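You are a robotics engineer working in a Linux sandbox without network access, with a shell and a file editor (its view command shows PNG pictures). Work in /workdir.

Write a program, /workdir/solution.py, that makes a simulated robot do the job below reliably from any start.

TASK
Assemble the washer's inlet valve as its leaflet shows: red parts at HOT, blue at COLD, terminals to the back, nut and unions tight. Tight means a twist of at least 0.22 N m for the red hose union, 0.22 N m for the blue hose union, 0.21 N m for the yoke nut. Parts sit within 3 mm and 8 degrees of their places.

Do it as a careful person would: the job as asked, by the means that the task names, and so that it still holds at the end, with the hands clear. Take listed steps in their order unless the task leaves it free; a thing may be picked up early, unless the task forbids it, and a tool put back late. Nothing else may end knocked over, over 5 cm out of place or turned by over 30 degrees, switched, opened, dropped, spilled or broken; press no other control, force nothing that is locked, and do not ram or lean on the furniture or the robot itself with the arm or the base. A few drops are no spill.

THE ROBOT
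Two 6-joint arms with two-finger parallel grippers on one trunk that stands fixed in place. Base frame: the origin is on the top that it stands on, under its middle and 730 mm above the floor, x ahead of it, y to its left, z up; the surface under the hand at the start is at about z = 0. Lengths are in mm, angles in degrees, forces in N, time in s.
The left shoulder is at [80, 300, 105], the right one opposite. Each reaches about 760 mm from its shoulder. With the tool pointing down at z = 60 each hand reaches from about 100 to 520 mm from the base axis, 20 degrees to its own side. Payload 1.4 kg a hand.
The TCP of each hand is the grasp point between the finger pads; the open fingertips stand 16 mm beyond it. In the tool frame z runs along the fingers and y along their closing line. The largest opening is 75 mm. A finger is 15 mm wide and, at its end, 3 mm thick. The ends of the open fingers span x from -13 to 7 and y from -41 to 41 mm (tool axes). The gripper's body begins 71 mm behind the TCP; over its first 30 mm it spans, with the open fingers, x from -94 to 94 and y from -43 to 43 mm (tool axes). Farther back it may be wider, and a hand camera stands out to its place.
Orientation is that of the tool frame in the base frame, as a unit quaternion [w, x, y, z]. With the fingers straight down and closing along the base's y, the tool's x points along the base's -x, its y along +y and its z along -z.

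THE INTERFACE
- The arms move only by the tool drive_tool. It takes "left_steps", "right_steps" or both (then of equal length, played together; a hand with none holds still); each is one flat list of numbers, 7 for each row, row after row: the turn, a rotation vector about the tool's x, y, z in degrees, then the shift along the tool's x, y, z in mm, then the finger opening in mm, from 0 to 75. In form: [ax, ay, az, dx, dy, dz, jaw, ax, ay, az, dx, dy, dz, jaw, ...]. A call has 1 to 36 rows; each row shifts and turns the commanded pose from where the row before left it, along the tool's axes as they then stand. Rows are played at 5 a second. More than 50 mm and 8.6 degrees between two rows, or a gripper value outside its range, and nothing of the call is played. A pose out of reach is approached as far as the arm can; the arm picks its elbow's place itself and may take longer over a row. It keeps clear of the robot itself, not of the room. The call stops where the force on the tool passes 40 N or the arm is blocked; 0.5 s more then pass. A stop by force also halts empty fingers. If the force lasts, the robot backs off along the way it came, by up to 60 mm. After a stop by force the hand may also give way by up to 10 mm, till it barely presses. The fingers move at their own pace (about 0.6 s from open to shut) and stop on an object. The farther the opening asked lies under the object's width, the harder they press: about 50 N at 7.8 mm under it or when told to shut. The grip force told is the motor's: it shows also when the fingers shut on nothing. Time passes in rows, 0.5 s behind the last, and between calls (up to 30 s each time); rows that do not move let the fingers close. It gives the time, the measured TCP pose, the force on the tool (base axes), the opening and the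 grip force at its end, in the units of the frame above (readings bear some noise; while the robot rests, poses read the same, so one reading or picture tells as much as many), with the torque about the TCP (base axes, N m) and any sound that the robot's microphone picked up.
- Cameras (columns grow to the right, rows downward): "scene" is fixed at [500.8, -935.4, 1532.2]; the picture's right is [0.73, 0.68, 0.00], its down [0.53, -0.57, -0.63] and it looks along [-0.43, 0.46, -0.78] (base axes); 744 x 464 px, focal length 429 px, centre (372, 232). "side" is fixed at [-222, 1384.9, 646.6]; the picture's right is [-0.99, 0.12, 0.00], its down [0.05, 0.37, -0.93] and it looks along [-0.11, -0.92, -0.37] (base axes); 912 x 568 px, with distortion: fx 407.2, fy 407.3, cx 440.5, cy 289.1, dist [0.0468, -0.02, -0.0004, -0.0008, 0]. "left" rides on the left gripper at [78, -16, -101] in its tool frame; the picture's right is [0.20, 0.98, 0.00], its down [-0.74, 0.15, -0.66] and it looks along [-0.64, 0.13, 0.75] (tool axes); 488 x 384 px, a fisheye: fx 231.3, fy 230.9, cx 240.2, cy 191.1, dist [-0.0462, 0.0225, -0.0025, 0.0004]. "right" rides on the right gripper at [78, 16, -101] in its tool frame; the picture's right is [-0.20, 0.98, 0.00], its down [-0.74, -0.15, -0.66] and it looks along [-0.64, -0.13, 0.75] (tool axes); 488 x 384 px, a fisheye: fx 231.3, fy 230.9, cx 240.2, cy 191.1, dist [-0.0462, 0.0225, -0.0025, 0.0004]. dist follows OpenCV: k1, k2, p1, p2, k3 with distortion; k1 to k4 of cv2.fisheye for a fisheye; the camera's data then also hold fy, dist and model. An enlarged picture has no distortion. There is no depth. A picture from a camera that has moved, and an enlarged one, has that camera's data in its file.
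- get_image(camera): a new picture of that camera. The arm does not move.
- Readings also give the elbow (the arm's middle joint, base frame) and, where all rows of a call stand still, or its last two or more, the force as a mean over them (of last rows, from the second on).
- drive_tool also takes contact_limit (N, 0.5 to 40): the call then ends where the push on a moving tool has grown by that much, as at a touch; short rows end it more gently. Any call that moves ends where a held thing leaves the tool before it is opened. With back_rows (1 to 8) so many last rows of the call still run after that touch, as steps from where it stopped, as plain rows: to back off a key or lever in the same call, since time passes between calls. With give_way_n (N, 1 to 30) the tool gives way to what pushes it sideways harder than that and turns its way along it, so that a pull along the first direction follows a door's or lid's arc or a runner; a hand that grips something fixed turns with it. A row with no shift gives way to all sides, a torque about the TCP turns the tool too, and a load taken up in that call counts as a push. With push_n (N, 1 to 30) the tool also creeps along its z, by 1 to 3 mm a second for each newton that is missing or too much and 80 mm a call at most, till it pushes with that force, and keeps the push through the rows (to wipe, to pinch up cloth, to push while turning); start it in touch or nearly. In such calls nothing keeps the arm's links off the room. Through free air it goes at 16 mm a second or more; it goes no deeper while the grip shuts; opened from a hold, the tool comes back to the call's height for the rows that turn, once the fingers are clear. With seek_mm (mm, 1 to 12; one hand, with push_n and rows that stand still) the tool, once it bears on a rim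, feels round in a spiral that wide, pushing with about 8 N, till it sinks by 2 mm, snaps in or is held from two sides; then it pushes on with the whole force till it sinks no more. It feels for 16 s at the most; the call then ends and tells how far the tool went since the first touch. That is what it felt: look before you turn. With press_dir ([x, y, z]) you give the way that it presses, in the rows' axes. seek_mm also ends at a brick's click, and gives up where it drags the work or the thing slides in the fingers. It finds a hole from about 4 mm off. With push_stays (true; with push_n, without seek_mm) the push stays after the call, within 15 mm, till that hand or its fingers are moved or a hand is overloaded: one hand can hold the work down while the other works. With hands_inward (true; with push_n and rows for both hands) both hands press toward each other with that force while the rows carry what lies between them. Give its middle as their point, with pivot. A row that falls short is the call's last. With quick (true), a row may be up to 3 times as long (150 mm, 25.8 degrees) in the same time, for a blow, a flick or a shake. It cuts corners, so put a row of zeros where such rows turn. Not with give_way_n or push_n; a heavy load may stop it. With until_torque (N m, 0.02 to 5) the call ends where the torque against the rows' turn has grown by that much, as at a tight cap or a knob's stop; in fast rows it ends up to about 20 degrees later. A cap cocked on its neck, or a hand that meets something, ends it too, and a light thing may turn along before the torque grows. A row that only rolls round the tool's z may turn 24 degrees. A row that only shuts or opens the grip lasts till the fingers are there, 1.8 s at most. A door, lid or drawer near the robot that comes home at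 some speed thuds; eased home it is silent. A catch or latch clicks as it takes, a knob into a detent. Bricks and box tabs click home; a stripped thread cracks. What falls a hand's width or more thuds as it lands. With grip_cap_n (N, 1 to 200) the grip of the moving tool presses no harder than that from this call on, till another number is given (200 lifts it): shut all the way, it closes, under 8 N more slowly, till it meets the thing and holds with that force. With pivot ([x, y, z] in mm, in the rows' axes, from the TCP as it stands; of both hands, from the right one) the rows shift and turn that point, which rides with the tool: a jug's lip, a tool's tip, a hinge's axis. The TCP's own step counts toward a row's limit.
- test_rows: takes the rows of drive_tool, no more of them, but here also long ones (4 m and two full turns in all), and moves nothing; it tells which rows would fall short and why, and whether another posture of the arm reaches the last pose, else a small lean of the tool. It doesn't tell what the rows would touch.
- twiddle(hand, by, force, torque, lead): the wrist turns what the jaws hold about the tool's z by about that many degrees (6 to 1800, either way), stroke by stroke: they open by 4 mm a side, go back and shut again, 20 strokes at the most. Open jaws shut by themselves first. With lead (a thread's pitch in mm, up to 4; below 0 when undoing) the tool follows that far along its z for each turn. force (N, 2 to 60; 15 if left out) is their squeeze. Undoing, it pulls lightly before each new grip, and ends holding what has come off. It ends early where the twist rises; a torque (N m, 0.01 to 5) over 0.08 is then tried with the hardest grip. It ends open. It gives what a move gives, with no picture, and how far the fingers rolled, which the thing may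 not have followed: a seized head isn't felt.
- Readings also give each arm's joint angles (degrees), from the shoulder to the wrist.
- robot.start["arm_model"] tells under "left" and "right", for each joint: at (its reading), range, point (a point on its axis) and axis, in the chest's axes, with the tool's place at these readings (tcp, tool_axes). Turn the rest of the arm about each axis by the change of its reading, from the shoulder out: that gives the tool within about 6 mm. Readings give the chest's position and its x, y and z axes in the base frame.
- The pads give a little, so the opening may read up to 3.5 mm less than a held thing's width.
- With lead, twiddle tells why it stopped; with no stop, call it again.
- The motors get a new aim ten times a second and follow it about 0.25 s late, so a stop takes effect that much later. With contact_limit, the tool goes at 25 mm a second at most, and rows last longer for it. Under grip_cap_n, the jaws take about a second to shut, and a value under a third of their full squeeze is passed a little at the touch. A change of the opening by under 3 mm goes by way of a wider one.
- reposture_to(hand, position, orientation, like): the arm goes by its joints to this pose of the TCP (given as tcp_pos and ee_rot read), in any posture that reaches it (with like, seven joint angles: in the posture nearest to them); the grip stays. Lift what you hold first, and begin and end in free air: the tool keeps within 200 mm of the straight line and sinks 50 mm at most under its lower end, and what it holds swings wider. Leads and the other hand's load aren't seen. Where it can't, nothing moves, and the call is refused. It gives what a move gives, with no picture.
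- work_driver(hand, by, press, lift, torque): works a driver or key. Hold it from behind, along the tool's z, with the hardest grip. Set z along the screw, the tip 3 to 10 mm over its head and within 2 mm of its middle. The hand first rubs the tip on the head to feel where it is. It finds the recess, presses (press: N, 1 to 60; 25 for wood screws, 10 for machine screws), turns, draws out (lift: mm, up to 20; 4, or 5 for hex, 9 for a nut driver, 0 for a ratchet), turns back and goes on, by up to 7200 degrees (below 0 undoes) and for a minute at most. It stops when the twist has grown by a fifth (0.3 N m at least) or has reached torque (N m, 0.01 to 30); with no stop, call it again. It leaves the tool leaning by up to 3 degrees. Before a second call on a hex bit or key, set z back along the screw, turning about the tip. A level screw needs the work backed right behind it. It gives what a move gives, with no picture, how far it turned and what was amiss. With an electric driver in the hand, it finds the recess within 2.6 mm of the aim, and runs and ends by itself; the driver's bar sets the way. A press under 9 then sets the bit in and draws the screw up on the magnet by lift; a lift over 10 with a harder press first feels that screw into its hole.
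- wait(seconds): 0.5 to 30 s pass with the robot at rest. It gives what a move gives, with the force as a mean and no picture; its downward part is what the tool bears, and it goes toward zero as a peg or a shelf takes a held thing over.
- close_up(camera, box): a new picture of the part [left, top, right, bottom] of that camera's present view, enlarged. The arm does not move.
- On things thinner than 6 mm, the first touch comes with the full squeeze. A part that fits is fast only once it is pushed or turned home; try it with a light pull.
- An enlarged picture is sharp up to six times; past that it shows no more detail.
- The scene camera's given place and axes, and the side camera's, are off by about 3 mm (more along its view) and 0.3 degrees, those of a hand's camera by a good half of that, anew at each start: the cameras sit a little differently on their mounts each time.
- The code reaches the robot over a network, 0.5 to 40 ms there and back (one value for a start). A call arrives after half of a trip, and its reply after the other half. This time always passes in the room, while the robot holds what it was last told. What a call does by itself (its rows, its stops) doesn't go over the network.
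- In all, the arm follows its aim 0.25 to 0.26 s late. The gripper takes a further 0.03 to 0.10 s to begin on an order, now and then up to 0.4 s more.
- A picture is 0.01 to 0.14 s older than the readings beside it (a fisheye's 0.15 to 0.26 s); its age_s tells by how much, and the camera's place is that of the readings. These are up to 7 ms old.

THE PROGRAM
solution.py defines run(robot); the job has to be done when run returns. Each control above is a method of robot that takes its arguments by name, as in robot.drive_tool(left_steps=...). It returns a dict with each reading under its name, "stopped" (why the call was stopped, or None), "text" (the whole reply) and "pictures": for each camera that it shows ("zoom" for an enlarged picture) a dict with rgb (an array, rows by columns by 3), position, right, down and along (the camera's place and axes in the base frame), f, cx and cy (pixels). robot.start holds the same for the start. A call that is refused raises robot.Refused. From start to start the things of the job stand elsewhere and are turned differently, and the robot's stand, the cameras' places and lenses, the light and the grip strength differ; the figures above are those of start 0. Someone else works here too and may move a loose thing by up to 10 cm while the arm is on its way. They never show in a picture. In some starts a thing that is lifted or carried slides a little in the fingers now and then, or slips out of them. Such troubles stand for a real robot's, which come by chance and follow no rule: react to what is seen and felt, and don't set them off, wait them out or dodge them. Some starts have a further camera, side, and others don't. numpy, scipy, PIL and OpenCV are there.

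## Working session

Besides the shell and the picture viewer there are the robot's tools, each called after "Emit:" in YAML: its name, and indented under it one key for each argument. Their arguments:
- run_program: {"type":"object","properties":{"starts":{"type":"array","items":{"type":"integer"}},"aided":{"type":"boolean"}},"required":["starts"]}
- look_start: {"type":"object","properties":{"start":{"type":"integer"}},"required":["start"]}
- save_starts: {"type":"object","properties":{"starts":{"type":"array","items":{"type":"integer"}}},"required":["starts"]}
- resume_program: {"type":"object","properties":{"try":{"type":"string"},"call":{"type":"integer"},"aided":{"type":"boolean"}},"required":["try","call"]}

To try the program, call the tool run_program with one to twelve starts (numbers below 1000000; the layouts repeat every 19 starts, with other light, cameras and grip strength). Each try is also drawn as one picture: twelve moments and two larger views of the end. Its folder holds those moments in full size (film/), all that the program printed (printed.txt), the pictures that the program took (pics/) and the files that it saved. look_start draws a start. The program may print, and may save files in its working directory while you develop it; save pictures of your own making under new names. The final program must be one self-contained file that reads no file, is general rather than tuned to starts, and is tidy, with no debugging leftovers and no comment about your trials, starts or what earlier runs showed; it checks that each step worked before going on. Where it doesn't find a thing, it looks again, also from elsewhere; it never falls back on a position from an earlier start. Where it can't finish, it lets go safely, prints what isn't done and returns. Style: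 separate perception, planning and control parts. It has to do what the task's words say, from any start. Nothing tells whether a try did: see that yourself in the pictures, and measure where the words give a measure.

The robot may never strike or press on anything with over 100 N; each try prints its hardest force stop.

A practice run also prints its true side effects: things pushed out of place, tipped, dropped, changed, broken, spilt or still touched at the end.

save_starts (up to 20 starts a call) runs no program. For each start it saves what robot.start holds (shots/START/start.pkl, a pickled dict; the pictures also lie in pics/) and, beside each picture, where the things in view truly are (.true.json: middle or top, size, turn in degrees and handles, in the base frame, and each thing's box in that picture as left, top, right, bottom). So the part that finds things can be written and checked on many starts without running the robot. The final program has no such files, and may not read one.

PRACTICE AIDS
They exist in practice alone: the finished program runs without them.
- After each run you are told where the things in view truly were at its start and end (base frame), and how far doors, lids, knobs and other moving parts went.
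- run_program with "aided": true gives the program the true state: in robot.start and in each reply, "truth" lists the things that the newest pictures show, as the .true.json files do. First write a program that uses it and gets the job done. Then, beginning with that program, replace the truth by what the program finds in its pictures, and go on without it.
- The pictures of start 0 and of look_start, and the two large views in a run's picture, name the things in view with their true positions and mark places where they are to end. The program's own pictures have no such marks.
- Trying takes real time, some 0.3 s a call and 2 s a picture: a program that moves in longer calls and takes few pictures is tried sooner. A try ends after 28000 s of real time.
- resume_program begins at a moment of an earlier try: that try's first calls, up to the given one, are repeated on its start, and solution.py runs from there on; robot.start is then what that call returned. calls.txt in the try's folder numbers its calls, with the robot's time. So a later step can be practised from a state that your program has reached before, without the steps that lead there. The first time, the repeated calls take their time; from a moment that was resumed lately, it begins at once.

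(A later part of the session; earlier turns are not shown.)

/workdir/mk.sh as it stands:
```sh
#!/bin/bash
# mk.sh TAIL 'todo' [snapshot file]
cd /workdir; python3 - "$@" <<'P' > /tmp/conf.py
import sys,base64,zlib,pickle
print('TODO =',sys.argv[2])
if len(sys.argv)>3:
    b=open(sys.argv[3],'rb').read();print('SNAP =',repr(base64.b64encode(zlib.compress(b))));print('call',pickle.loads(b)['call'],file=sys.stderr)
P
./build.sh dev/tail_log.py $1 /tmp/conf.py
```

```bash
cd /workdir && cat src/j_arm.py src/k_scout.py
```

```text
# =============================================================================
# Control: one arm with its gripper and camera
# =============================================================================

class Trouble(Exception):
    """Something did not come off."""


class Arm:
    """Its tool poses are true ones: read poses set right by the calibration and by a local correction."""

    def __init__(self, robot, name, calibration):
        self.robot, self.name, self.side, self.calibration = robot, name, SIDES[name], calibration
        self.reading, self.jaw, self.correction = robot.start, WIDE_OPEN, np.eye(4)
        self.load, self.load_pose = None, None
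        self.first_picture = robot.start['pictures'][name]
        self.lens = Lens(self.first_picture)
        self.mount = camera_mount(self.first_picture, self.read_pose, self.opening)

    def read(self, what):
        return np.asarray(self.reading[f'{self.name}_{what}'], float)

    @property
    def read_pose(self):
        return pose(self.read('tcp_pos'), Rotation.from_quat(np.roll(self.read('ee_rot'), -1)).as_matrix())

    @property
    def q(self):
        return joints(self.side, self.read_pose)

    @property
    def tool(self):
        return self.tool_at(self.q)

    @property
    def opening(self):
        return float(self.read('gripper_width'))

    def twist_about(self, axis):
        """The torque on the tool about an upright axis, in N m."""
        lever = (self.tool - axis)[:3, 3] / 1000
        return (self.read('ft_torque') + np.cross(lever, self.read('contact_force')))[2]

    def tool_at(self, q):
        return self.correction @ self.calibration.tool(self.side, q)

    def readings_for(self, tool):
        return self.calibration.readings(self.side, inverse(self.correction) @ tool)

    def load_cloud(self):
        """Points on the part in the hand, in the tool frame."""
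        return np.zeros((0, 3)) if self.load is None else apply(self.load_pose, self.load.kind.cloud)

    def hand(self):
        return [(fingers(self.opening, margin=0.5), self.tool), (PALM, self.tool)]

    def body(self):
        return self.hand() + [(CAMERAS[self.side], self.tool), (links(self.side, self.q), np.eye(4))]

    def sees(self, tools, points):
        """For each tool pose, which points are well inside the picture and clear of the fingers."""
        view = View(self.first_picture, self.mount, [(fingers(self.jaw, margin=2), np.eye(4)), (PALM, np.eye(4))])
        view.valid = cv2.erode(view.valid, np.ones((25, 25)), borderValue=0)
        return view.shows(apply(inverse(tools), points).reshape(-1, 3)).reshape(len(tools), -1)

    def close_up(self, point, width):
        """An enlarged view that spans about this many mm around a point."""
        camera = self.tool @ self.mount
        local = apply(inverse(camera), point)
        half = np.clip(self.lens.f[0] * np.arctan(width / 2 / norm(local)), 41, 150)
        middle = np.clip(self.lens.project(local), half, np.array(self.lens.size) - half)
        reply = self.robot.close_up(camera=self.name, box=[int(v) for v in (*(middle - half), *(middle + half))])
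        return View(reply['pictures']['zoom'], camera, self.hand())

    def play(self, path, **options):
        """Plays one row for each set of joint readings in the path. Tells what stopped it, if anything."""
        poses = forward(self.side, np.vstack([self.q, path]))
        steps = inverse(poses[:-1]) @ poses[1:]
        rows = np.c_[rotation_vector(steps[:, :3, :3]), steps[:, :3, 3], np.full(len(steps), self.jaw)].round(4)
        for first in range(0, len(rows), 36):
            steps = {f'{self.name}_steps': rows[first:first + 36].ravel().tolist()}
            self.reading = self.robot.drive_tool(**steps, **options)
            if self.load:
                self.load.pose = self.tool @ self.load_pose
            if self.reading['stopped']:
                return self.reading['stopped']
        return None

    def rows_along(self, way, stride, sweep=8.0):
        """Joint readings along way(shares), no more than stride mm and sweep degrees apart."""
        poses = forward(self.side, way(np.linspace(0, 1, 33)))
        steps = difference(poses[1:], poses[:-1])
        count = int(32 * max(norm(steps[:, :3]).max() / stride, norm(steps[:, 3:]).max() / sweep)) + 1
        return way(np.linspace(0, 1, count + 1)[1:])

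    def travel(self, stops):
        path, here = [], self.q
        for stop in stops:
            path += [*self.rows_along(lambda shares: here + np.outer(shares, stop - here), 45), stop]
            here = stop
        return self.play(path)

    def follow(self, tools_at, stride, sweep=8.0, rest=1, **options):
        """Moves the tool along the poses tools_at(shares), and rests for some rows."""
        path = self.rows_along(lambda shares: self.readings_for(tools_at(shares)), stride, sweep)
        if joint_room(path).min() < min(joint_room(self.q), 0) - 0.5:
            raise Trouble('a move is out of reach')
        return self.play([*path] + [path[-1]] * rest, **options)

    def line(self, goal, stride=20, **options):
        """Moves the tool straight to a pose."""
        start = self.tool
        step = difference(goal, start)
        return self.follow(lambda shares: nudged(start, np.outer(shares, step)), stride, **options)

    def swivel(self, axis, degrees, lift=0.0, **options):
        """Turns the tool about an upright axis; the lift comes early on."""
        start = inverse(axis) @ self.tool
        return self.follow(lambda shares: raised(axis @ spin(degrees * shares) @ start, lift * np.minimum(5 * shares, 1)),
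                           20, **options)

    def settle(self, goal, within, tries=4, **options):
        """Repeats a short move until the readings show the tool close to a pose."""
        for _ in range(tries):
            off = difference(goal, self.tool)
            if norm(off[:3] * [1, 1, 0.6]) < within and norm(off[3:]) < 1.2:
                return
            self.line(goal, **options)

    def pushing(self, force):
        """The options that make a move press straight down."""
        return {'push_n': force, 'press_dir': (-self.tool[2, :3]).tolist()}

    def squeeze(self, force):
        self.jaw = 0.0
        self.play([self.q] * 2, grip_cap_n=force)

    def let_go(self, opening):
        self.jaw, self.load = min(opening, WIDE_OPEN), None
        self.play([self.q], grip_cap_n=200)


class Station:
    """The two arms at the bench, and their moves through free space."""

    PARKED = np.array([25.0, -20, 105, 70, 0, 0])

    def __init__(self, robot):
        self.calibration, self.bench, self.watcher = Calibration(), None, None
        self.arms = [Arm(robot, name, self.calibration) for name in SIDES]

    def other(self, arm):
        return self.arms[arm is self.arms[0]]

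    def relief(self, arm):
        """All that an arm and its load have to keep clear of."""
        shapes = self.bench.shapes(without=arm.load) if self.bench else [(STAND, np.eye(4))]
        return Relief(shapes + self.other(arm).body())

    def go(self, arm, tool):
        if self.watcher is arm:
            self.watcher = None
        stops = plan_route(arm, arm.readings_for(tool), self.relief(arm))
        if stops is None:
            raise Trouble('there is no clear way')
        stopped = arm.travel(stops)
        if stopped:
            raise Trouble(stopped)

    def park(self, arm):
        q = self.PARKED * [arm.side, 1, 1, 1, 1, 1]
        if norm(arm.q - q) > 8:
            self.go(arm, arm.tool_at(q))

    def post(self, arm):
        """Takes an arm to where it watches the other's work at the valve."""
        if self.watcher is not arm:
            arm.jaw, arm.correction = 10.0, np.eye(4)
            tool = watch_post(arm, self.bench.valve, Relief(self.bench.fixtures()))
            if tool is None:
                raise Trouble('there is no place to watch the valve from')
            if norm(difference(tool, arm.tool)) > 10:
                self.go(arm, tool)


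# =============================================================================
# Control: looking for things and at them
# =============================================================================

SURE = 0.4


class Scout:
    """Takes the cameras to where they are needed, and keeps the bench up to date with what they see."""

    def __init__(self, station):
        self.station = station

    @property
    def bench(self):
        return self.station.bench

    def get_bearings(self):
        """Finds the valve with each arm, and learns that arm's errors from views in many postures."""
        station, calibration = self.station, self.station.calibration
        for arm in station.arms:
            fit = self.seek_valve(arm)
            calibration.learn(arm.side, arm.q, fit)
            station.bench = Bench(calibration.valve)
            tools = lookouts(arm, calibration.valve[:3, 3], [200, 240, 290], [-70, -35, 0, 35, 70], [0, 12, 25], [-20, 0, 20])
            for tool in varied(arm, tools[usable(arm, tools, station.relief(arm), 18) & (tools[:, 2, 3] > 135)], 7):
                station.go(arm, tool)
                view = arm.close_up(calibration.valve[:3, 3], 230)
                fit = best_fit(VALVE, calibration.valve, [view], doubt(5, 1.5), (8, 4, 2, 1, 0.6), 12, 0.6)
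                if fit.score > 0.5:
                    calibration.learn(arm.side, arm.q, fit)
            station.bench = Bench(calibration.valve)
            station.park(arm)

    def seek_valve(self, arm):
        middle = self.bench.valve[:3, 3] if self.bench else np.array([380.0, 0.0, VALVE_TOP])
        for x, y in ((0, 0), (0, 80), (0, -80), (-60, 40), (-60, -40), (0, 170), (0, -170), (-120, 100), (-120, -100)):
            point = middle + [x, y, 0]
            tools = lookouts(arm, point, [330, 290], [0], [12, 24])
            for tool in tools[usable(arm, tools, self.station.relief(arm))][:1]:
                self.station.go(arm, tool)
                fit = find_valve(arm.close_up(point, 360))
                if fit:
                    return fit
        raise Trouble('the valve is not to be found')

    def survey(self, points, enough=lambda: False):
        """Looks at all the points that can be seen, or till there is enough."""
        station, worth = self.station, np.ones(len(points))
        for arm in sorted(station.arms, key=lambda arm: -arm.side * points[:, 1].mean()):
            other = station.other(arm)
            own = norm(points - arm_base(arm.side)) < norm(points - arm_base(other.side)) + 30
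            if worth @ own < 1 or enough():
                continue
            station.park(other)
            arm.jaw, arm.correction = 10.0, np.eye(4)
            for _ in range(10):
                tool, gain = plan_look(arm, points[own], worth[own], station.relief(arm), self.high_things(arm))
                if gain < 1.2 or enough():
                    break
                station.go(arm, tool)
                self.look_round(arm, points, worth, own)

    def high_things(self, arm):
        return self.station.other(arm).body() + [(STAND, np.eye(4)), (self.bench.assembly(), self.bench.valve)]

    def look_round(self, arm, points, worth, own):
        """Examines enlarged views of the points that are in sight, and takes the worth off them."""
        blockers = self.high_things(arm) + [(links(arm.side, arm.q), np.eye(4))]
        camera = arm.tool @ arm.mount
        sighted = in_plain_view(camera[:3, 3], points) & arm.sees(arm.tool[None], points)[0]
        wanted = sighted & own & View(arm.first_picture, camera, blockers).shows(points) & (worth > 0)
        while wanted.sum() > 1:
            near = norm(points[wanted, None] - points[wanted]) < 110
            middle = points[wanted][near[near.sum(1).argmax()]].mean(0)
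            view = arm.close_up(middle, 260).behind(blockers)
            self.examine(arm, view)
            seen = sighted & np.all([view.shows(points + [*shift, 0]) for shift in 12 * np.r_[np.eye(2), -np.eye(2)]], 0)
            worth[wanted & (norm(points - middle) < 110)] *= 0.3
            worth[seen] = 0
            wanted &= ~seen & (norm(points - middle) >= 110)

    def examine(self, arm, view):
        """Enters the parts that a view shows and that were not known."""

    def measure(self, arm, part, covariance, reaches=(2, 1, 0.5, 0.3), tries=1):
        """Sets a part's pose right by a close view. Tells whether it was there."""
        view = arm.close_up(part.middle, part.kind.shape.radius * 2.4 + 25).behind(self.bench.shapes(without=part))
        fit = best_fit(part.kind.shape, part.pose, [view], covariance / 4, reaches, tries, 0.6)
        if fit.score > SURE:
            part.pose = fit.pose
        return fit.score > SURE

    def anchored_view(self, arm, part, width):
        """A close view of a part at the valve, after setting the arm right by what it sees of the valve."""
        station, bench = self.station, self.bench
        view = arm.close_up(part.middle, max(width, part.kind.shape.radius * 2.4)).behind(station.other(arm).body())
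        around = view.behind([(part.kind.shape, part.pose)])
        fit = best_fit(bench.assembly(part), bench.valve, [around], doubt(0.75, 0.15), (3, 1.5, 0.8, 0.5), 1, 0)
        if fit.score < SURE:
            wider = best_fit(bench.assembly(part), bench.valve, [around], doubt((5, 5, 1), (0.2, 0.2, 3)), (6, 3, 1.5, 0.8, 0.5), 12, 0.55)
            fit = wider if wider.score > SURE else fit
        off = difference(fit.pose, bench.valve)
        if station.watcher is arm and (norm(off[:2]) > 1.5 or abs(off[5]) > 0.8):
            bench.move_valve(nudged(bench.valve, off * [1, 1, 0, 0, 0, 1]))
        correction = bench.valve @ inverse(fit.pose)
        arm.correction, view.camera = correction @ arm.correction, correction @ view.camera
        return view

    def measure_at_valve(self, worker, part, covariance, tries=1):
        """Sets a part's pose right by a view from each hand. Tells whether it was there."""
        station, watcher = self.station, self.station.other(worker)
        station.post(watcher)
        views = [self.anchored_view(watcher, part, 150), self.anchored_view(worker, part, 110)]
        station.watcher = watcher
        for view in views:
            view.blockers = worker.body() + watcher.body() + [(self.bench.assembly(part), self.bench.valve)]
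        if worker.load is part:
            part.pose = worker.tool @ worker.load_pose
        fit = best_fit(part.kind.shape, part.pose, views, covariance / 4, (2, 1, 0.5, 0.3), tries, 0.55)
        if fit.score > SURE:
            part.pose = fit.pose
            if worker.load is part:
                worker.load_pose = inverse(worker.tool) @ part.pose
        return fit.score > SURE
```

```bash
cd /workdir && cat src/l_hands.py dev/x5.py dev/tail_log.py dev/lib.py dev/show.py dev/mont.py build.sh
```

```text
# =============================================================================
# Control: picking, fitting and screwing
# =============================================================================

INSERT_FORCE = 15.0


class Hands:
    def __init__(self, station, scout):
        self.station, self.scout = station, scout

    @property
    def bench(self):
        return self.station.bench

    def pick(self, part, transfer):
        arm, hold, grip = transfer[:3]
        station, scout = self.station, self.scout
        arm.jaw, arm.correction = WIDE_OPEN, np.eye(4)
        station.go(arm, backed_off(part.pose @ grip, 35))
        if not scout.measure(arm, part, doubt((4, 4, 3), (0.5, 0.5, 3)), (4, 2, 1, 0.5, 0.3), 8):
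            raise Trouble('it is not where it was')
        arm.jaw = roomy_opening(arm, part.pose @ grip, hold.width, Relief(self.bench.shapes(without=part)))
        arm.line(backed_off(part.pose @ grip, 7), stride=12, rest=3)
        if not scout.measure(arm, part, doubt(1, (0.3, 0.3, 2))):
            raise Trouble('it is not where it was')
        arm.line(part.pose @ grip, contact_limit=12)
        arm.settle(part.pose @ grip, 0.8, contact_limit=12)
        arm.squeeze(hold.squeeze)
        slid = difference(inverse(arm.tool) @ part.pose, inverse(grip)) * [1, 0, 1, 0, 1, 0]
        arm.load, arm.load_pose = part, nudged(inverse(grip), slid)
        if arm.line(backed_off(arm.tool, 25)) or not hold.width - 5 < arm.opening < hold.width + 3:
            raise Trouble('the grip failed')
        self.check_load(arm)

    def check_load(self, arm):
        part = arm.load
        if not self.scout.measure(arm, part, doubt((0.4, 0.2, 0.4), (0.5, 1, 0.5), arm.tool), (1, 0.5, 0.3)):
            raise Trouble('it is not in the hand as it should be')
        arm.load_pose = inverse(arm.tool) @ part.pose

    def set_down(self, arm, goal):
        """Puts the part in the hand on the board at about this pose."""
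        self.station.go(arm, raised(goal @ inverse(arm.load_pose), 10))
        self.check_load(arm)
        tool = goal @ inverse(arm.load_pose)
        arm.line(raised(tool, -6), stride=3, contact_limit=7)
        arm.load.pose = upright(goal)
        arm.let_go(arm.opening + 12)
        arm.line(raised(arm.tool, 35))

    def aim(self, arm, seat):
        """The tool pose that puts the part in the hand on a seat, turned no more than it has to be."""
        spun, period = heading((inverse(seat) @ upright(arm.load.pose))[:3, 0]), arm.load.kind.period
        return seat @ spin(spun if period < 90 else spun - wrap(spun, period)) @ inverse(arm.load_pose)

    def insert(self, step, transfer):
        """Brings the part in the hand down onto its seat, or onto its thread."""
        arm, part = transfer.arm, transfer.arm.load
        self.station.go(arm, raised(transfer.goal @ inverse(arm.load_pose), step.entry + 10))
        home = step.drop + 2 if not step.twist else 8.5
        level = step.entry
        for attempt in range(6):
            if not self.scout.measure_at_valve(arm, part, doubt(1.5, 1.5), 4):
                raise Trouble('it is not in the hand as it should be')
            goal = self.aim(arm, self.bench.entrance(step))
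            if attempt:
                if difference(arm.tool, goal)[2] < home:
                    return
                arm.line(raised(goal, level + 9))
            for height in (6, 4, 2.2, 0.8):
                arm.line(raised(goal, level + height))
                if norm(difference(arm.tool, goal)[:2]) < 0.4:
                    break
            arm.line(raised(goal, step.drop or -6), stride=4, contact_limit=min(INSERT_FORCE, transfer.hold.squeeze * 2))
            level = difference(arm.tool, goal)[2]
            if level < home - 0.5:
                return
        raise Trouble('it does not go in')

    def withdraw(self, step, transfer):
        arm = transfer.arm
        arm.let_go(transfer.hold.width + JAW_PLAY + 3)
        arm.line(raised(arm.tool, step.entry - step.drop + 10))

    def screw(self, step, transfer):
        """Turns the part in the hand down its thread, stroke by stroke, until it is tight."""
        arm, part, stroke = transfer.arm, transfer.arm.load, transfer.stroke
        start = heading((inverse(self.bench.seat(step)) @ transfer.goal)[:3, 0])
        height = difference(part.pose, self.bench.seat(step))[2]
        for number in range(int(12 / step.pitch * 360 / stroke)):
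            if self.turn_down(arm, step, stroke):
                return
            height -= step.pitch * stroke / 360
            arm.let_go(transfer.hold.width + STROKE_PLAY)
            seat = self.bench.seat(step)
            arm.swivel(seat, (start - heading((inverse(seat) @ part.pose)[:3, 0])) % 360, lift=6, until_torque=0.3)
            part.pose = raised(seat @ spin(start), height)
            if number % 3 == 0:
                self.scout.measure_at_valve(arm, part, doubt((0.5, 0.5, 1.5), (1, 1, 6)), 4)
                seat = self.bench.seat(step)
                height = difference(part.pose, seat)[2]
            arm.settle(raised(seat @ spin(start), height) @ transfer.grip, 1.0)
            arm.squeeze(transfer.hold.squeeze)
            arm.load, arm.load_pose = part, inverse(transfer.grip)
        raise Trouble('it does not get tight')

    def turn_down(self, arm, step, stroke):
        """One clockwise stroke. Tells whether it made the part tight."""
        seat, start = self.bench.seat(step), arm.tool

        def left():
            return stroke - (20 - difference(arm.tool, start)[5]) % 360 + 20

        while left() > 4:
            arm.swivel(seat, -left(), rest=0, until_torque=0.2, **arm.pushing(4))
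            while left() > 4:
                arm.swivel(seat, -2.5, rest=2, **arm.pushing(8))
                if arm.twist_about(seat) > step.twist * TIGHTNESS:
                    return True
                if arm.twist_about(seat) < 0.13:
                    break
        return False


TIGHTNESS = 2.0

SEEN = {}
def kind_named(n): return ([k for k in KINDS if k.name == n] + [None])[0]
def truth_pose(t):
    k=t['name'];R=turn('z',t['yaw']+90) if 'coil' in k else turn('z',t['yaw']+30)
    c=np.array(t['centre'],float)-(R@[7.5,0,0] if k.endswith('coil') else 0);c[2]=t['foot_top_z'][0]
    return pose(c,R)
def examine(self, arm, view):
    STACK.append('zoom')
    for t in list(SPY[0].truth):
        if 'valve' in t['name']: SEEN[t['name']] = t
        P = np.array(t['centre'], float); key = (t['name'], round(P[0] / 10), round(P[1] / 10))
        if kind_named(t['name']) and key not in SEEN and view.shows(P + 12 * np.r_[np.eye(3), -np.eye(3)]).all():
            SEEN[key] = t; arm.close_up(P, 150 if t['name'] == 'coil yoke' else 90); LOG[-1]['thing'] = t
    STACK.pop()
Scout.examine = examine
def true_state(*names):
    print('    TRUE', [(t['name'], t['centre'], t['yaw'], t['tilt'], t['foot_top_z']) for t in SPY[0].truth if t['name'] in names and norm(np.array(t['centre']) - STATION[0].bench.valve[:3, 3]) < 120])
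def install(hands, step):
    station, bench, scout = hands.station, hands.bench, hands.scout
    seat = bench.seat(step); parts = [t for t in bench.loose(step.kind) if not t.tilted]
    if not parts: return print('== skipped', step.name)
    part = min(parts, key=lambda t: norm(t.middle - seat[:3, 3] - [0, step.seat[1, 3] * 5, 0]))
    for k in range(3):
        tr = plan_transfer(station.arms, bench, part, step, Relief(bench.shapes(part))); arm = tr.arm; other = station.other(arm)
        print('==', step.name, arm.name, tr.final, 'lean', round(180 - tilt(tr.grip)), 'stroke', tr.stroke, arm.readings_for(tr.goal @ tr.grip).round(), clock())
        if not tr.final or (part.middle - bench.valve[:3, 3])[1] * other.side > 20: station.park(other)
        else: station.post(other)
        hands.pick(part, tr)
        if tr.final: break
        hands.set_down(arm, tr.goal)
    hands.insert(step, tr); true_state(step.kind.name)
    if step.twist:
        hands.screw(step, tr); STACK.append('probe')
        for k in range(PROBE):
            if k % 2 == 0: other.close_up(part.middle, 150); true_state(step.kind.name, 'valve body')
            arm.swivel(bench.seat(step), -2.5, rest=2, **arm.pushing(8))
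            if arm.twist_about(bench.seat(step)) > 1.3: break
        STACK.pop()
    hands.withdraw(step, tr); part.pose = bench.entrance(step) @ spin(heading((inverse(seat) @ part.pose)[:3, 0])); STACK.append('seated')
    scout.measure_at_valve(arm, part, doubt((1.5, 1.5, 1.5 + step.drop / 4), 3), 8); part.step = step; STACK.pop()
    print('   seated at', difference(part.pose, bench.seat(step))); true_state(step.kind.name, 'valve body')
PROBE = 10
def experiment(robot):
    global INSERT_FORCE
    station = Station(robot); scout = Scout(station); hands = Hands(station, scout)
    scout.get_bearings(); print('bearings', clock()); bench = station.bench
    scout.survey(search_points(bench, 80)); print('survey', clock(), len(SEEN))
    v = SEEN['valve body']; W = bench.valve @ inverse(pose([v['centre'][0] - 3., v['centre'][1], VALVE_TOP]))
    for key, t in SEEN.items():
        if kind_named(t['name']):
            bench.things.append(Thing(kind_named(t['name']), W @ truth_pose(t))); bench.things[-1].tilted = t['tilt'] > 3
    print(len(bench.things)); dump()
    for i in TODO:
        try: install(hands, STEPS[i])
        except Trouble as e:
            print('TROUBLE', e)
            for arm in station.arms:
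                if arm.load: arm.let_go(60)
                arm.line(raised(arm.tool, max(0, 140 - arm.tool[2, 3])))
def run(robot):
    try: experiment(Spy(robot))
    except Exception: print(traceback.format_exc())
    print('end', clock()); dump()


# ---- development only ----
import pickle, time, traceback
np.set_printoptions(precision=2, suppress=True, linewidth=170)
LOG, NCALL, CALLS, STACK, T0 = [], [0], [], ['-'], time.time()
say, OUT = print, open('out.txt', 'w')
def print(*a): say(*a, file=OUT, flush=True)
class Spy:
    def __init__(s, robot):
        s.robot, s.start, s.Refused, s.base, s.t = robot, robot.start, robot.Refused, 0, 0
        s.truth = robot.start.get('truth', []); SPY.append(s)
    def __getattr__(s, name):
        def call(**kw):
            NCALL[0] += 1
            s.last = r = getattr(s.robot, name)(**kw)
            if 't' in r: s.t = r['t']
            if 'pictures' in r and r['pictures']: s.truth = r.get('truth', [])
            if r.get('stopped'): print('      [%d] stopped:' % (s.base + NCALL[0]), 'touch' if 'as much as was asked' in r['stopped'] else r['stopped'][:110])
            lines = [l for l in r.get('text', '').split('\n') if not l.startswith(('left_', 'right_', 't:', 'chest')) and 'joints allow' not in l and l != r.get('stopped')]
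            if lines and name not in ('get_image', 'close_up'): print('      [%d]' % (s.base + NCALL[0]), name, ' | '.join(lines)[:300])
            return r
        return call
SPY, STATION = [], []
def info(arm): return f"F {arm.read('contact_force')} M {arm.read('ft_torque')} w {arm.opening} ff {arm.read('finger_force')}"
def wrap_method(cls, name, after=None, before=None, tag=False):
    method = getattr(cls, name)
    def wrapped(self, *a, **k):
        if tag: STACK.append(name)
        try:
            state = before(self, *a, **k) if before else None
            r = method(self, *a, **k)
            if after: after(self, r, state, *a, **k)
            return r
        finally:
            if tag: STACK.pop()
    setattr(cls, name, wrapped)
def _picture(arm, v, _, *a):
    data = dict(list(arm.robot.last['pictures'].values())[0])
    data['rgb'] = cv2.imencode('.png', np.ascontiguousarray(data['rgb']), [cv2.IMWRITE_PNG_COMPRESSION, 1])[1]
    b = STATION[0].bench; o = STATION[0].other(arm)
    LOG.append(dict(tag=STACK[-1], data=data, side=arm.side, q=arm.q, opening=arm.opening, mount=arm.mount, tool=arm.tool, call=NCALL[0], t=arm.robot.t,
                    other=(o.q, o.tool, o.opening), valve=b and b.valve, board=b and b.board, truth=arm.robot.last.get('truth'), args=a, fits=[],
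                    things=b and [(t.kind.name, t.pose, t.step and STEPS.index(t.step)) for t in b.things]))
    v.index = len(LOG) - 1
wrap_method(Arm, 'close_up', _picture)
wrap_method(Station, '__init__', lambda s, *a: STATION.append(s))
def _line(arm, r, _, goal, *a, **k):
    if STACK[-1] in ('insert', 'set_down', 'screw') or k.get('contact_limit'): print('     line', STACK[-1], difference(arm.tool, goal), info(arm))
wrap_method(Arm, 'line', _line)
wrap_method(Arm, 'squeeze', lambda arm, *a: print('     shut', info(arm)))
wrap_method(Arm, 'swivel', lambda arm, r, T, axis, deg, **k: print('     swivel', round(deg, 1), '->', round(difference(arm.tool, T)[5], 1), 'twist', round(arm.twist_about(axis), 2), info(arm), arm.load and difference(arm.load.pose, axis)[:3]), lambda arm, *a, **k: arm.tool)
_best_fit = best_fit
def best_fit(shape, guess, views, *a):
    f = _best_fit(shape, guess, views, *a)
    name = ([k.name for k in KINDS if k.shape is shape] + ['valve'])[0]
    idx = [getattr(v, 'index', -1) for v in views]
    print('    fit', STACK[-1], name, idx, round(f.score, 2), difference(f.pose, guess))
    for v in views:
        if hasattr(v, 'index'): LOG[v.index]['fits'].append((name, f.pose, v.camera, f.score, idx))
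    return f
for _n in ('get_bearings', 'survey', 'examine'): wrap_method(Scout, _n, tag=True)
for _n in ('pick', 'check_load', 'set_down', 'insert', 'withdraw', 'screw'): wrap_method(Hands, _n, tag=True)
def clock(): return f'call {NCALL[0]} t {SPY[0].t} real {time.time() - T0:.0f} cpu {time.process_time():.0f} pics {len(LOG)}'
def dump(**more):
    pickle.dump(dict(log=LOG, **more), open('log.pkl', 'wb'))
import sys,pickle,os,time,glob,json
for f in sorted(glob.glob('/workdir/src/*.py')): exec(compile(open(f).read(),f,'exec'))
from mont import *
np.set_printoptions(precision=2,suppress=True,linewidth=170)
def load_start(s): return pickle.load(open(f'/workdir/shots/{s%19}/start.pkl','rb'))
class FakeRobot:
    def __init__(s,n): s.start=load_start(n)
def overlay(view,items,scale=1,col=(0,255,0)):
    im=cv2.resize(view.rgb,None,fx=scale,fy=scale,interpolation=cv2.INTER_CUBIC)
    for shape,T in items:
        for u in view.outline(shape,T,3/scale/view.scale(T[:3,3]))[1]:
            x,y=np.round((u+.5)*scale-.5).astype(int); im[y,x]=col
    return im
def truth(s):
    out={}
    for f in glob.glob(f'/workdir/shots/{s%19}/pics/*.true.json'):
        for t in json.load(open(f))['things']: out[(t['name'],tuple(t['centre']))]=t
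    return list(out.values())
def load_log(name):
    D=pickle.load(open(glob.glob(f'/workdir/runs/{name}*/log.pkl')[0],'rb'))
    return D
def view_of(e,tool=None):
    d=dict(e['data']);d['rgb']=cv2.imdecode(d['rgb'],1)
    tool=e['tool'] if tool is None else tool
    return View(d,tool@e['mount'],[(fingers(e['opening'],0.5),tool),(PALM,tool)])
def recalibrate(D):
    class F: pass
    cal=Calibration();S=D['sightings'];cal.sightings=list(S[:-1]);cal.valve=D['valve']
    side,q,seen,w=S[-1];f=F();f.pose=cal.tool(side,q)@seen;f.information=w.T@w*4
    cal.learn(side,q,f);return cal
def ortho(views,V,z,xs,ys,res=1.0):
    X,Y=np.meshgrid(np.arange(*xs,res),np.arange(*ys,res),indexing='ij')
    P=apply(V,np.stack([X.ravel(),Y.ravel(),0*X.ravel()],1));P[:,2]=z
    best=np.zeros(len(P));out=np.zeros((len(P),3),np.uint8)
    for v in views:
        ok=v.shows(P);d=v.eye-P;q=ok*v.lens.f[0]/norm(d)*unit(d)[:,2]**4
        uv=np.float32(v.project(P)).reshape(*X.shape,2);im=cv2.remap(v.rgb,uv[...,0],uv[...,1],cv2.INTER_LINEAR).reshape(-1,3)
        m=q>best;out[m]=im[m];best[m]=q[m]
    im=out.reshape(*X.shape,3)[::-1,::-1].copy()
    for x in range(int(np.ceil(xs[0]/50))*50,xs[1],50):
        r=int((xs[1]-x)/res)-1;im[r,::6]=(0,255,0);cv2.putText(im,str(x),(2,r),0,.45,(255,255,0),1)
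    for y in range(int(np.ceil(ys[0]/50))*50,ys[1],50):
        c=int((ys[1]-y)/res)-1;im[::6,c]=(0,255,0);cv2.putText(im,str(y),(c,12),0,.45,(255,255,0),1)
    return im
from lib import *
# show.py run first:last|i,j,k [cols size nofit]
D=load_log(sys.argv[1]);L=D['log']
if len(sys.argv)==2:
    print(' '.join(f"{i}:{e['tag']}"+('/'+e['fits'][0][0].split()[-1][:5] if e.get('fits') else '') for i,e in enumerate(L)));sys.exit()
idx=[]
for a in sys.argv[2].split(','):
    idx+=list(range(*map(int,a.split(':')))) if ':' in a else [int(a)]
SH={k.name:k.shape for k in KINDS};SH['valve']=VALVE
ims=[]
for i in idx:
    e=L[i];v=view_of(e)
    ims.append(overlay(v,[(SH[n],T) for n,T in e.get('fits',[]) if len(sys.argv)<6]))
mont(ims,int(sys.argv[3]) if len(sys.argv)>3 else 4,size=int(sys.argv[4]) if len(sys.argv)>4 else 400,labels=[f"{i} {L[i]['tag']}" for i in idx])
import cv2,numpy as np
def mont(ims,cols,fn='/tmp/m.png',size=None,flip=True,labels=None):
    out=[]
    for i,x in enumerate(ims):
        if flip: x=x[::-1,::-1]
        x=np.ascontiguousarray(x)
        if size: x=cv2.resize(x,None,fx=size/x.shape[1],fy=size/x.shape[1],interpolation=cv2.INTER_AREA if size<x.shape[1] else cv2.INTER_CUBIC)
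        if labels: cv2.putText(x,str(labels[i]),(3,16),0,0.5,(0,0,0),3); cv2.putText(x,str(labels[i]),(3,16),0,0.5,(255,255,0),1)
        out.append(x)
    H=max(x.shape[0] for x in out);W=max(x.shape[1] for x in out)
    rows=(len(out)+cols-1)//cols
    M=np.zeros((rows*H,cols*W,3),np.uint8)
    for i,x in enumerate(out): M[i//cols*H:i//cols*H+x.shape[0],i%cols*W:i%cols*W+x.shape[1]]=x
    cv2.imwrite(fn,M[:,:,::-1])
#!/bin/bash
cd /workdir; cat src/*.py "$@" > solution.py; python3 -c "compile(open('solution.py').read(),'s','exec')"; wc -l solution.py
```

```bash
cd /workdir && ./mk.sh dev/x5.py 'range(10,16)' && cat dev/pm.py dev/sim.py
```

```text
1620 solution.py
from lib import *
M={}
M['diaphragm']=(dict(r=13,h=7.4,cr=8.3,H=15.05,b=5.35,c=0.5),lambda p:Shape([lathe([(p['r'],0),(p['r'],p['h'])],'black'),lathe([(p['cr'],p['h']),(p['cr'],p['H']-p['c']),(p['cr']-p['c'],p['H']),(p['b'],p['H']),(p['b'],p['h'])],'white')],[circle(p['cr'],p['h']),circle(p['b'],p['H']),circle(p['b'],p['h'])]))
M['plunger']=(dict(r=5,H=28,c=.8,c0=.8),lambda p:Shape([lathe([(p['r']-p['c0'],0),(p['r'],p['c0']),(p['r'],p['H']-p['c']),(p['r']-p['c'],p['H'])],'steel')],[circle(p['r'],p['H']-p['c'])]))
M['plunger guide']=(dict(r=16,h=4,tr=11,th=38,tc=1.,tcz=2.,pr=4.7,H=46,c=1,cz=2.5),lambda p:Shape([lathe([(p['r'],0),(p['r'],p['h']),(p['tr'],p['h']),(p['tr'],p['th']-p['tcz']),(p['tr']-p['tc'],p['th']),(p['pr'],p['th']),(p['pr'],p['H']-p['cz']),(p['pr']-p['c'],p['H'])],'yellow')],[circle(p['r'],p['h']),circle(p['tr']-p['tc'],p['th'])]))
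def strainer(p):
    zs=[p['z0']+k*p['dz'] for k in range(4)]
    return Shape([lathe([(p['ri'],0),(p['ri'],p['H'])],'steel')]+[lathe([(p['r'],z),(p['r'],z+p['t'])],'white') for z in zs],[circle(p['ri'],p['H'])]+[circle(p['ri'],z+p['t']) for z in zs[:3]])
M['strainer']=(dict(r=8.5,H=31,ri=7.9,z0=.5,dz=9.5,t=1.4),strainer)
M['hose washer']=(dict(r=12.5,ri=8.7,H=3.5,c=.5),lambda p:Shape([lathe([(p['ri'],0),(p['r'],0),(p['r'],p['H']-p['c']),(p['r']-p['c'],p['H']),(p['ri'],p['H']),(p['ri'],0.01)],'orange')],[circle(p['ri'],p['H']),circle(p['ri'],0.02)]))
M['hose union']=(dict(r=17.8,h=15,c=2.,cz=2.5,dr=13.6,dz=21,nr=6,bz=24,b2=7.2,b1z=26,b2z=38.5,tr=5.9,H=45,bi=4.4,r0=17.8,ri=14),lambda p:Shape([lathe([(p['r0'],0),(p['r'],p['h']),(p['r']-p['c'],p['h']+p['cz'])],'red'),lathe([(p['dr'],p['h']+p['cz']),(p['dr'],p['dz']),(p['nr'],p['bz']),(p['b2'],p['b1z']),(p['b2'],p['b2z']),(p['tr'],p['H'])],'brass')],[circle(p['dr'],p['dz']),circle(p['bi'],p['H']),circle(p['ri'],0)]))
M['yoke nut']=(dict(r=13.4,a=.75,z0=6,h=15.3,c=1.6,cr=8,H=17,ir=5.5,ia=.35,b=3.2),lambda p:Shape([Solid([circle(p['cr'],0),circle(p['cr'],p['z0']),circle(p['r'],p['z0'],lobes=p['a']),circle(p['r'],p['h'],lobes=p['a']),circle(p['r']-p['c'],p['H'],lobes=p['a'])],'black')],[circle(p['ir'],p['H'],lobes=p['ia']),circle(p['b'],p['H'])]))
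M['coil']=(dict(w=19,cr=5,H=33.7,b=11.9,f=.5,ty=10.1,tx=25.4,t0=14,t1=26),lambda p:Shape([Solid([rounded(p['w']-d,p['w']-d,p['cr']-d,z) for d,z in((p['f'],0),(0,p['f']),(0,p['H']-p['f']),(p['f'],p['H']))],'red'),box((19,p['tx']),(-p['ty'],p['ty']),(p['t0'],p['t1']),'black')],[circle(p['b'],p['H']),rounded(p['w']-.2,p['w']-.2,p['cr'],p['H']-.1)]))
M['coil yoke']=(dict(l=62,w=13,H=4,hy=40,hr=5.45,c=3.4),lambda p:Shape([box((-p['w'],p['w']),(-p['l'],p['l']),(p['H']-.3,p['H']),'steel')],[circle(p['hr'],p['H'],0,p['hy']),circle(p['hr'],p['H'],0,-p['hy']),circle(p['c'],p['H'])]))
def kind(n): return n.replace('red ','').replace('blue ','')
def truth_pose(t):
    k=kind(t['name']);R=turn('z',t['yaw']+90) if k in('coil','coil yoke') else turn('z',t['yaw'])
    c=np.array(t['centre'],float)-(R@[7.5,0,0] if k=='coil' else 0);c[2]=t['foot_top_z'][0]
    return pose(c,R)
def ori_maps(view,cell):
    im=cv2.resize(view.rgb,None,fx=1/cell,fy=1/cell,interpolation=cv2.INTER_AREA)
    gx,gy=colour_gradients(lab_colours(im),.7)
    return [np.pad(saturating(np.maximum(norm(gx*cos(a)+gy*sin(a))-1.5*norm(gy*cos(a)-gx*sin(a)),0),2),60) for a in range(0,180,15)]
def search(sh,view,Ts,rng=20):
    sc=view.scale(Ts[0][:3,3]);cell=max(1,round(sc*.7));R=min(59,int(rng*sc/cell))
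    maps=ori_maps(view,cell);res=[]
    for T in Ts:
        P,uv,n,w=view.outline(sh,T,2.)
        if len(P)<10: continue
        c=np.round((uv+.5)/cell-.5).astype(int)+60;b=np.round(heading(n)/15).astype(int)%12
        S=np.zeros((2*R+1,2*R+1),np.float32)
        for (x,y),k,ww in zip(c,b,w): S+=ww*maps[k][y-R:y+R+1,x-R:x+R+1]
        S/=w.sum()+1e-9;j,i=np.unravel_index(S.argmax(),S.shape)
        ray=view.rays(view.project(T[:3,3])+np.array([i-R,j-R])*cell)
        res.append((S.max(),pose(view.eye+ray*norm(T[:3,3]-view.eye),T[:3,:3])))
    res.sort(key=lambda r:-r[0]);return res
# kinematic stand-in for the robot: catches plain errors in planning code
from lib import *
class Kin:
    Refused=RuntimeError
    def __init__(s,n):
        s.start=load_start(n);s.r={k:v for k,v in s.start.items() if k!='pictures'};s.r['stopped']=None;s.n=0;s.t=0
    def drive_tool(s,**k):
        for h in SIDES:
            if h+'_steps' in k:
                T=pose(np.array(s.r[h+'_tcp_pos']),Rotation.from_quat(np.roll(s.r[h+'_ee_rot'],-1)).as_matrix())
                for row in np.reshape(k[h+'_steps'],(-1,7)):
                    assert norm(row[:3])<=8.6 and norm(row[3:6])<=50,row
                    T=T@pose(row[3:6],rotation(row[:3]));s.t+=.2
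                s.r=dict(s.r);s.r[h+'_tcp_pos']=T[:3,3];s.r[h+'_ee_rot']=np.roll(Rotation.from_matrix(T[:3,:3]).as_quat(),1);s.r[h+'_gripper_width']=row[6]
        s.t+=.5;return s.r
    def close_up(s,camera,box):
        s.n+=1;L=Lens(s.start['pictures'][camera]);b=np.array(box,float);m=(b[:2]+b[2:])/2
        P=L.rays(np.array([[b[0],m[1]],[b[2],m[1]],[m[0],b[1]],[m[0],b[3]]]));xy=P[:,:2]/P[:,2:];f=488/np.ptp(xy,axis=0).max();c=244-f*(xy.max(0)+xy.min(0))/2
        return dict(pictures=dict(zoom=dict(rgb=np.zeros((488,488,3),np.uint8),f=f,cx=c[0],cy=c[1])))
if __name__=='__main__':
  for x,y in((422,120),(372,-80),(422,20)):
    r=Kin(5);st=Station(r);st.bench=Bench(pose([x-3,y,47]));sc=Scout(st)
    for a in st.arms: st.park(a)
    log=[]
    def lr(self,arm,points,worth,own,f=Scout.look_round):
        n=r.n;f(self,arm,points,worth,own);print(arm.name,arm.q.round(),arm.tool[:3,3].round(),r.n-n,(worth>0).sum());log.append((points,worth))
    sc.look_round=lambda *a:lr(sc,*a)
    t=time.time();P=search_points(st.bench,80);sc.survey(P);print(len(P),r.n,r.t,time.time()-t);P,w=log[-1];print(P[w>0,:2].round().astype(int).tolist())
```

Emit:
run_program:
  starts: [4,5,16]
  aided: true

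```text
start 4: the program ran to its end; ended at 93 s after 98 calls; force stops 0; side effects: none; picture: runs/021_start4/film.png
truly, at the start (base frame, mm): diaphragm middle [226.0, 158.0, 20.0], turned 113.0 degrees; plunger middle [299.0, 161.0, 26.0], turned -87.0 degrees; plunger guide middle [537.0, 300.0, 35.0], turned -112.0 degrees; red coil middle [189.0, -215.0, 17.0], turned -65.0 degrees; strainer middle [201.0, 39.0, 16.0], turned 8.0 degrees; hose washer middle [289.0, 110.0, 22.0], turned -90.0 degrees; diaphragm middle [535.0, -369.0, 20.0], turned -168.0 degrees; plunger middle [528.0, -205.0, 26.0], turned 36.0 degrees; plunger guide middle [300.0, -416.0, 35.0], turned -30.0 degrees; blue coil middle [439.0, 328.0, 29.0], turned 129.0 degrees; strainer middle [217.0, -101.0, 28.0], turned -53.0 degrees; hose washer middle [289.0, -270.0, 22.0], turned -90.0 degrees; coil yoke middle [279.0, -5.0, 22.0], turned -90.0 degrees; red hose union middle [364.0, -405.0, 35.0], turned -70.0 degrees; blue hose union middle [252.0, 229.0, 35.0], turned 88.0 degrees; yoke nut middle [313.0, -155.0, 21.0], turned -105.0 degrees
truly, at the end (base frame, mm): diaphragm middle [226.0, 158.0, 20.0], turned 113.0 degrees; plunger middle [299.0, 161.0, 26.0], turned -87.0 degrees; plunger guide middle [537.0, 300.0, 35.0], turned -112.0 degrees; red coil middle [189.0, -215.0, 17.0], turned -65.0 degrees; strainer middle [201.0, 39.0, 16.0], turned 8.0 degrees; hose washer middle [289.0, 110.0, 22.0], turned -90.0 degrees; diaphragm middle [535.0, -369.0, 20.0], turned -168.0 degrees; plunger middle [528.0, -205.0, 26.0], turned 36.0 degrees; plunger guide middle [300.0, -416.0, 35.0], turned -30.0 degrees; blue coil middle [439.0, 328.0, 29.0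], turned 129.0 degrees; strainer middle [217.0, -101.0, 28.0], turned -53.0 degrees; hose washer middle [289.0, -270.0, 22.0], turned -90.0 degrees; coil yoke middle [279.0, -5.0, 22.0], turned -90.0 degrees; red hose union middle [364.0, -405.0, 35.0], turned -70.0 degrees; blue hose union middle [252.0, 229.0, 35.0], turned 88.0 degrees; yoke nut middle [313.0, -155.0, 21.0], turned -105.0 degrees

start 5: the program ran to its end; ended at 149 s after 145 calls; force stops 0; side effects: none; picture: runs/021_start5/film.png
truly, at the start (base frame, mm): diaphragm middle [172.0, 203.0, 20.0], turned 45.0 degrees; plunger middle [312.0, 455.0, 26.0], turned 177.0 degrees; plunger guide middle [295.0, 287.0, 35.0], turned -127.0 degrees; red coil middle [521.0, -253.0, 17.0], turned 119.0 degrees; strainer middle [481.0, 439.0, 28.0], turned -52.0 degrees; hose washer middle [239.0, 260.0, 22.0], turned -90.0 degrees; diaphragm middle [141.0, -66.0, 8.0], turned -53.0 degrees; plunger middle [409.0, -207.0, 26.0], turned -38.0 degrees; plunger guide middle [396.0, -265.0, 35.0], turned -112.0 degrees; blue coil middle [262.0, 408.0, 29.0], turned -84.0 degrees; strainer middle [173.0, 100.0, 28.0], turned -62.0 degrees; coil yoke middle [229.0, 145.0, 22.0], turned -90.0 degrees; red hose union middle [192.0, -209.0, 35.0], turned -175.0 degrees; blue hose union middle [341.0, 395.0, 35.0], turned -61.0 degrees; yoke nut middle [244.0, 30.0, 21.0], turned -151.0 degrees; valve body middle [372.0, 70.0, 60.0], turned -90.0 degrees
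truly, at the end (base frame, mm): diaphragm middle [172.0, 203.0, 20.0], turned 45.0 degrees; plunger middle [312.0, 455.0, 26.0], turned 177.0 degrees; plunger guide middle [295.0, 287.0, 35.0], turned -127.0 degrees; red coil middle [521.0, -253.0, 17.0], turned 119.0 degrees; strainer middle [481.0, 439.0, 28.0], turned -52.0 degrees; hose washer middle [341.0, 114.0, 72.0], turned -138.0 degrees; diaphragm middle [141.0, -66.0, 8.0], turned -53.0 degrees; plunger middle [409.0, -207.0, 26.0], turned -38.0 degrees; plunger guide middle [396.0, -265.0, 35.0], turned -112.0 degrees; blue coil middle [262.0, 408.0, 29.0], turned -84.0 degrees; strainer middle [173.0, 100.0, 28.0], turned -62.0 degrees; hose washer middle [340.0, 26.0, 72.0], turned -100.0 degrees; coil yoke middle [229.0, 145.0, 22.0], turned -90.0 degrees; red hose union middle [192.0, -209.0, 35.0], turned -175.0 degrees; blue hose union middle [341.0, 395.0, 35.0], turned -61.0 degrees; yoke nut middle [244.0, 30.0, 21.0], turned -151.0 degrees

start 16: the program ran to its end; ended at 169 s after 172 calls; force stops 0; side effects: none; picture: runs/021_start16/film.png
truly, at the start (base frame, mm): diaphragm middle [541.0, 274.0, 20.0], turned -13.0 degrees; plunger guide middle [355.0, 234.0, 35.0], turned -105.0 degrees; red coil middle [323.0, -331.0, 29.0], turned -102.0 degrees; strainer middle [364.0, 380.0, 28.0], turned -74.0 degrees; hose washer middle [289.0, 210.0, 22.0], turned -90.0 degrees; diaphragm middle [578.0, -312.0, 8.0], turned 34.0 degrees; plunger middle [539.0, -212.0, 26.0], turned -101.0 degrees; plunger guide middle [497.0, -182.0, 35.0], turned -92.0 degrees; blue coil middle [184.0, 152.0, 17.0], turned 169.0 degrees; strainer middle [332.0, -216.0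, 28.0], turned 112.0 degrees; hose washer middle [289.0, -170.0, 22.0], turned -90.0 degrees; coil yoke middle [279.0, 95.0, 22.0], turned -90.0 degrees; red hose union middle [272.0, -220.0, 35.0], turned -168.0 degrees; blue hose union middle [248.0, 364.0, 35.0], turned 126.0 degrees; yoke nut middle [307.0, -60.0, 21.0], turned -54.0 degrees; valve body middle [422.0, 20.0, 60.0], turned -90.0 degrees
truly, at the end (base frame, mm): diaphragm middle [541.0, 274.0, 20.0], turned -13.0 degrees; plunger guide middle [355.0, 234.0, 35.0], turned -105.0 degrees; red coil middle [323.0, -331.0, 29.0], turned -102.0 degrees; strainer middle [364.0, 380.0, 28.0], turned -74.0 degrees; hose washer middle [393.0, 64.0, 72.0], turned -103.0 degrees; diaphragm middle [578.0, -312.0, 8.0], turned 34.0 degrees; plunger middle [539.0, -212.0, 26.0], turned -101.0 degrees; plunger guide middle [497.0, -182.0, 35.0], turned -92.0 degrees; blue coil middle [184.0, 152.0, 17.0], turned 169.0 degrees; strainer middle [332.0, -216.0, 28.0], turned 112.0 degrees; coil yoke middle [279.0, 95.0, 22.0], turned -90.0 degrees; red hose union middle [272.0, -220.0, 35.0], turned -168.0 degrees; blue hose union middle [248.0, 364.0, 35.0], turned 127.0 degrees; yoke nut middle [307.0, -60.0, 21.0], turned -54.0 degrees; inlet valve board middle [379.0, 20.0, 12.0], turned -90.0 degrees; dryer ball middle [282.0, -611.0, 26.0], turned -176.0 degrees
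```

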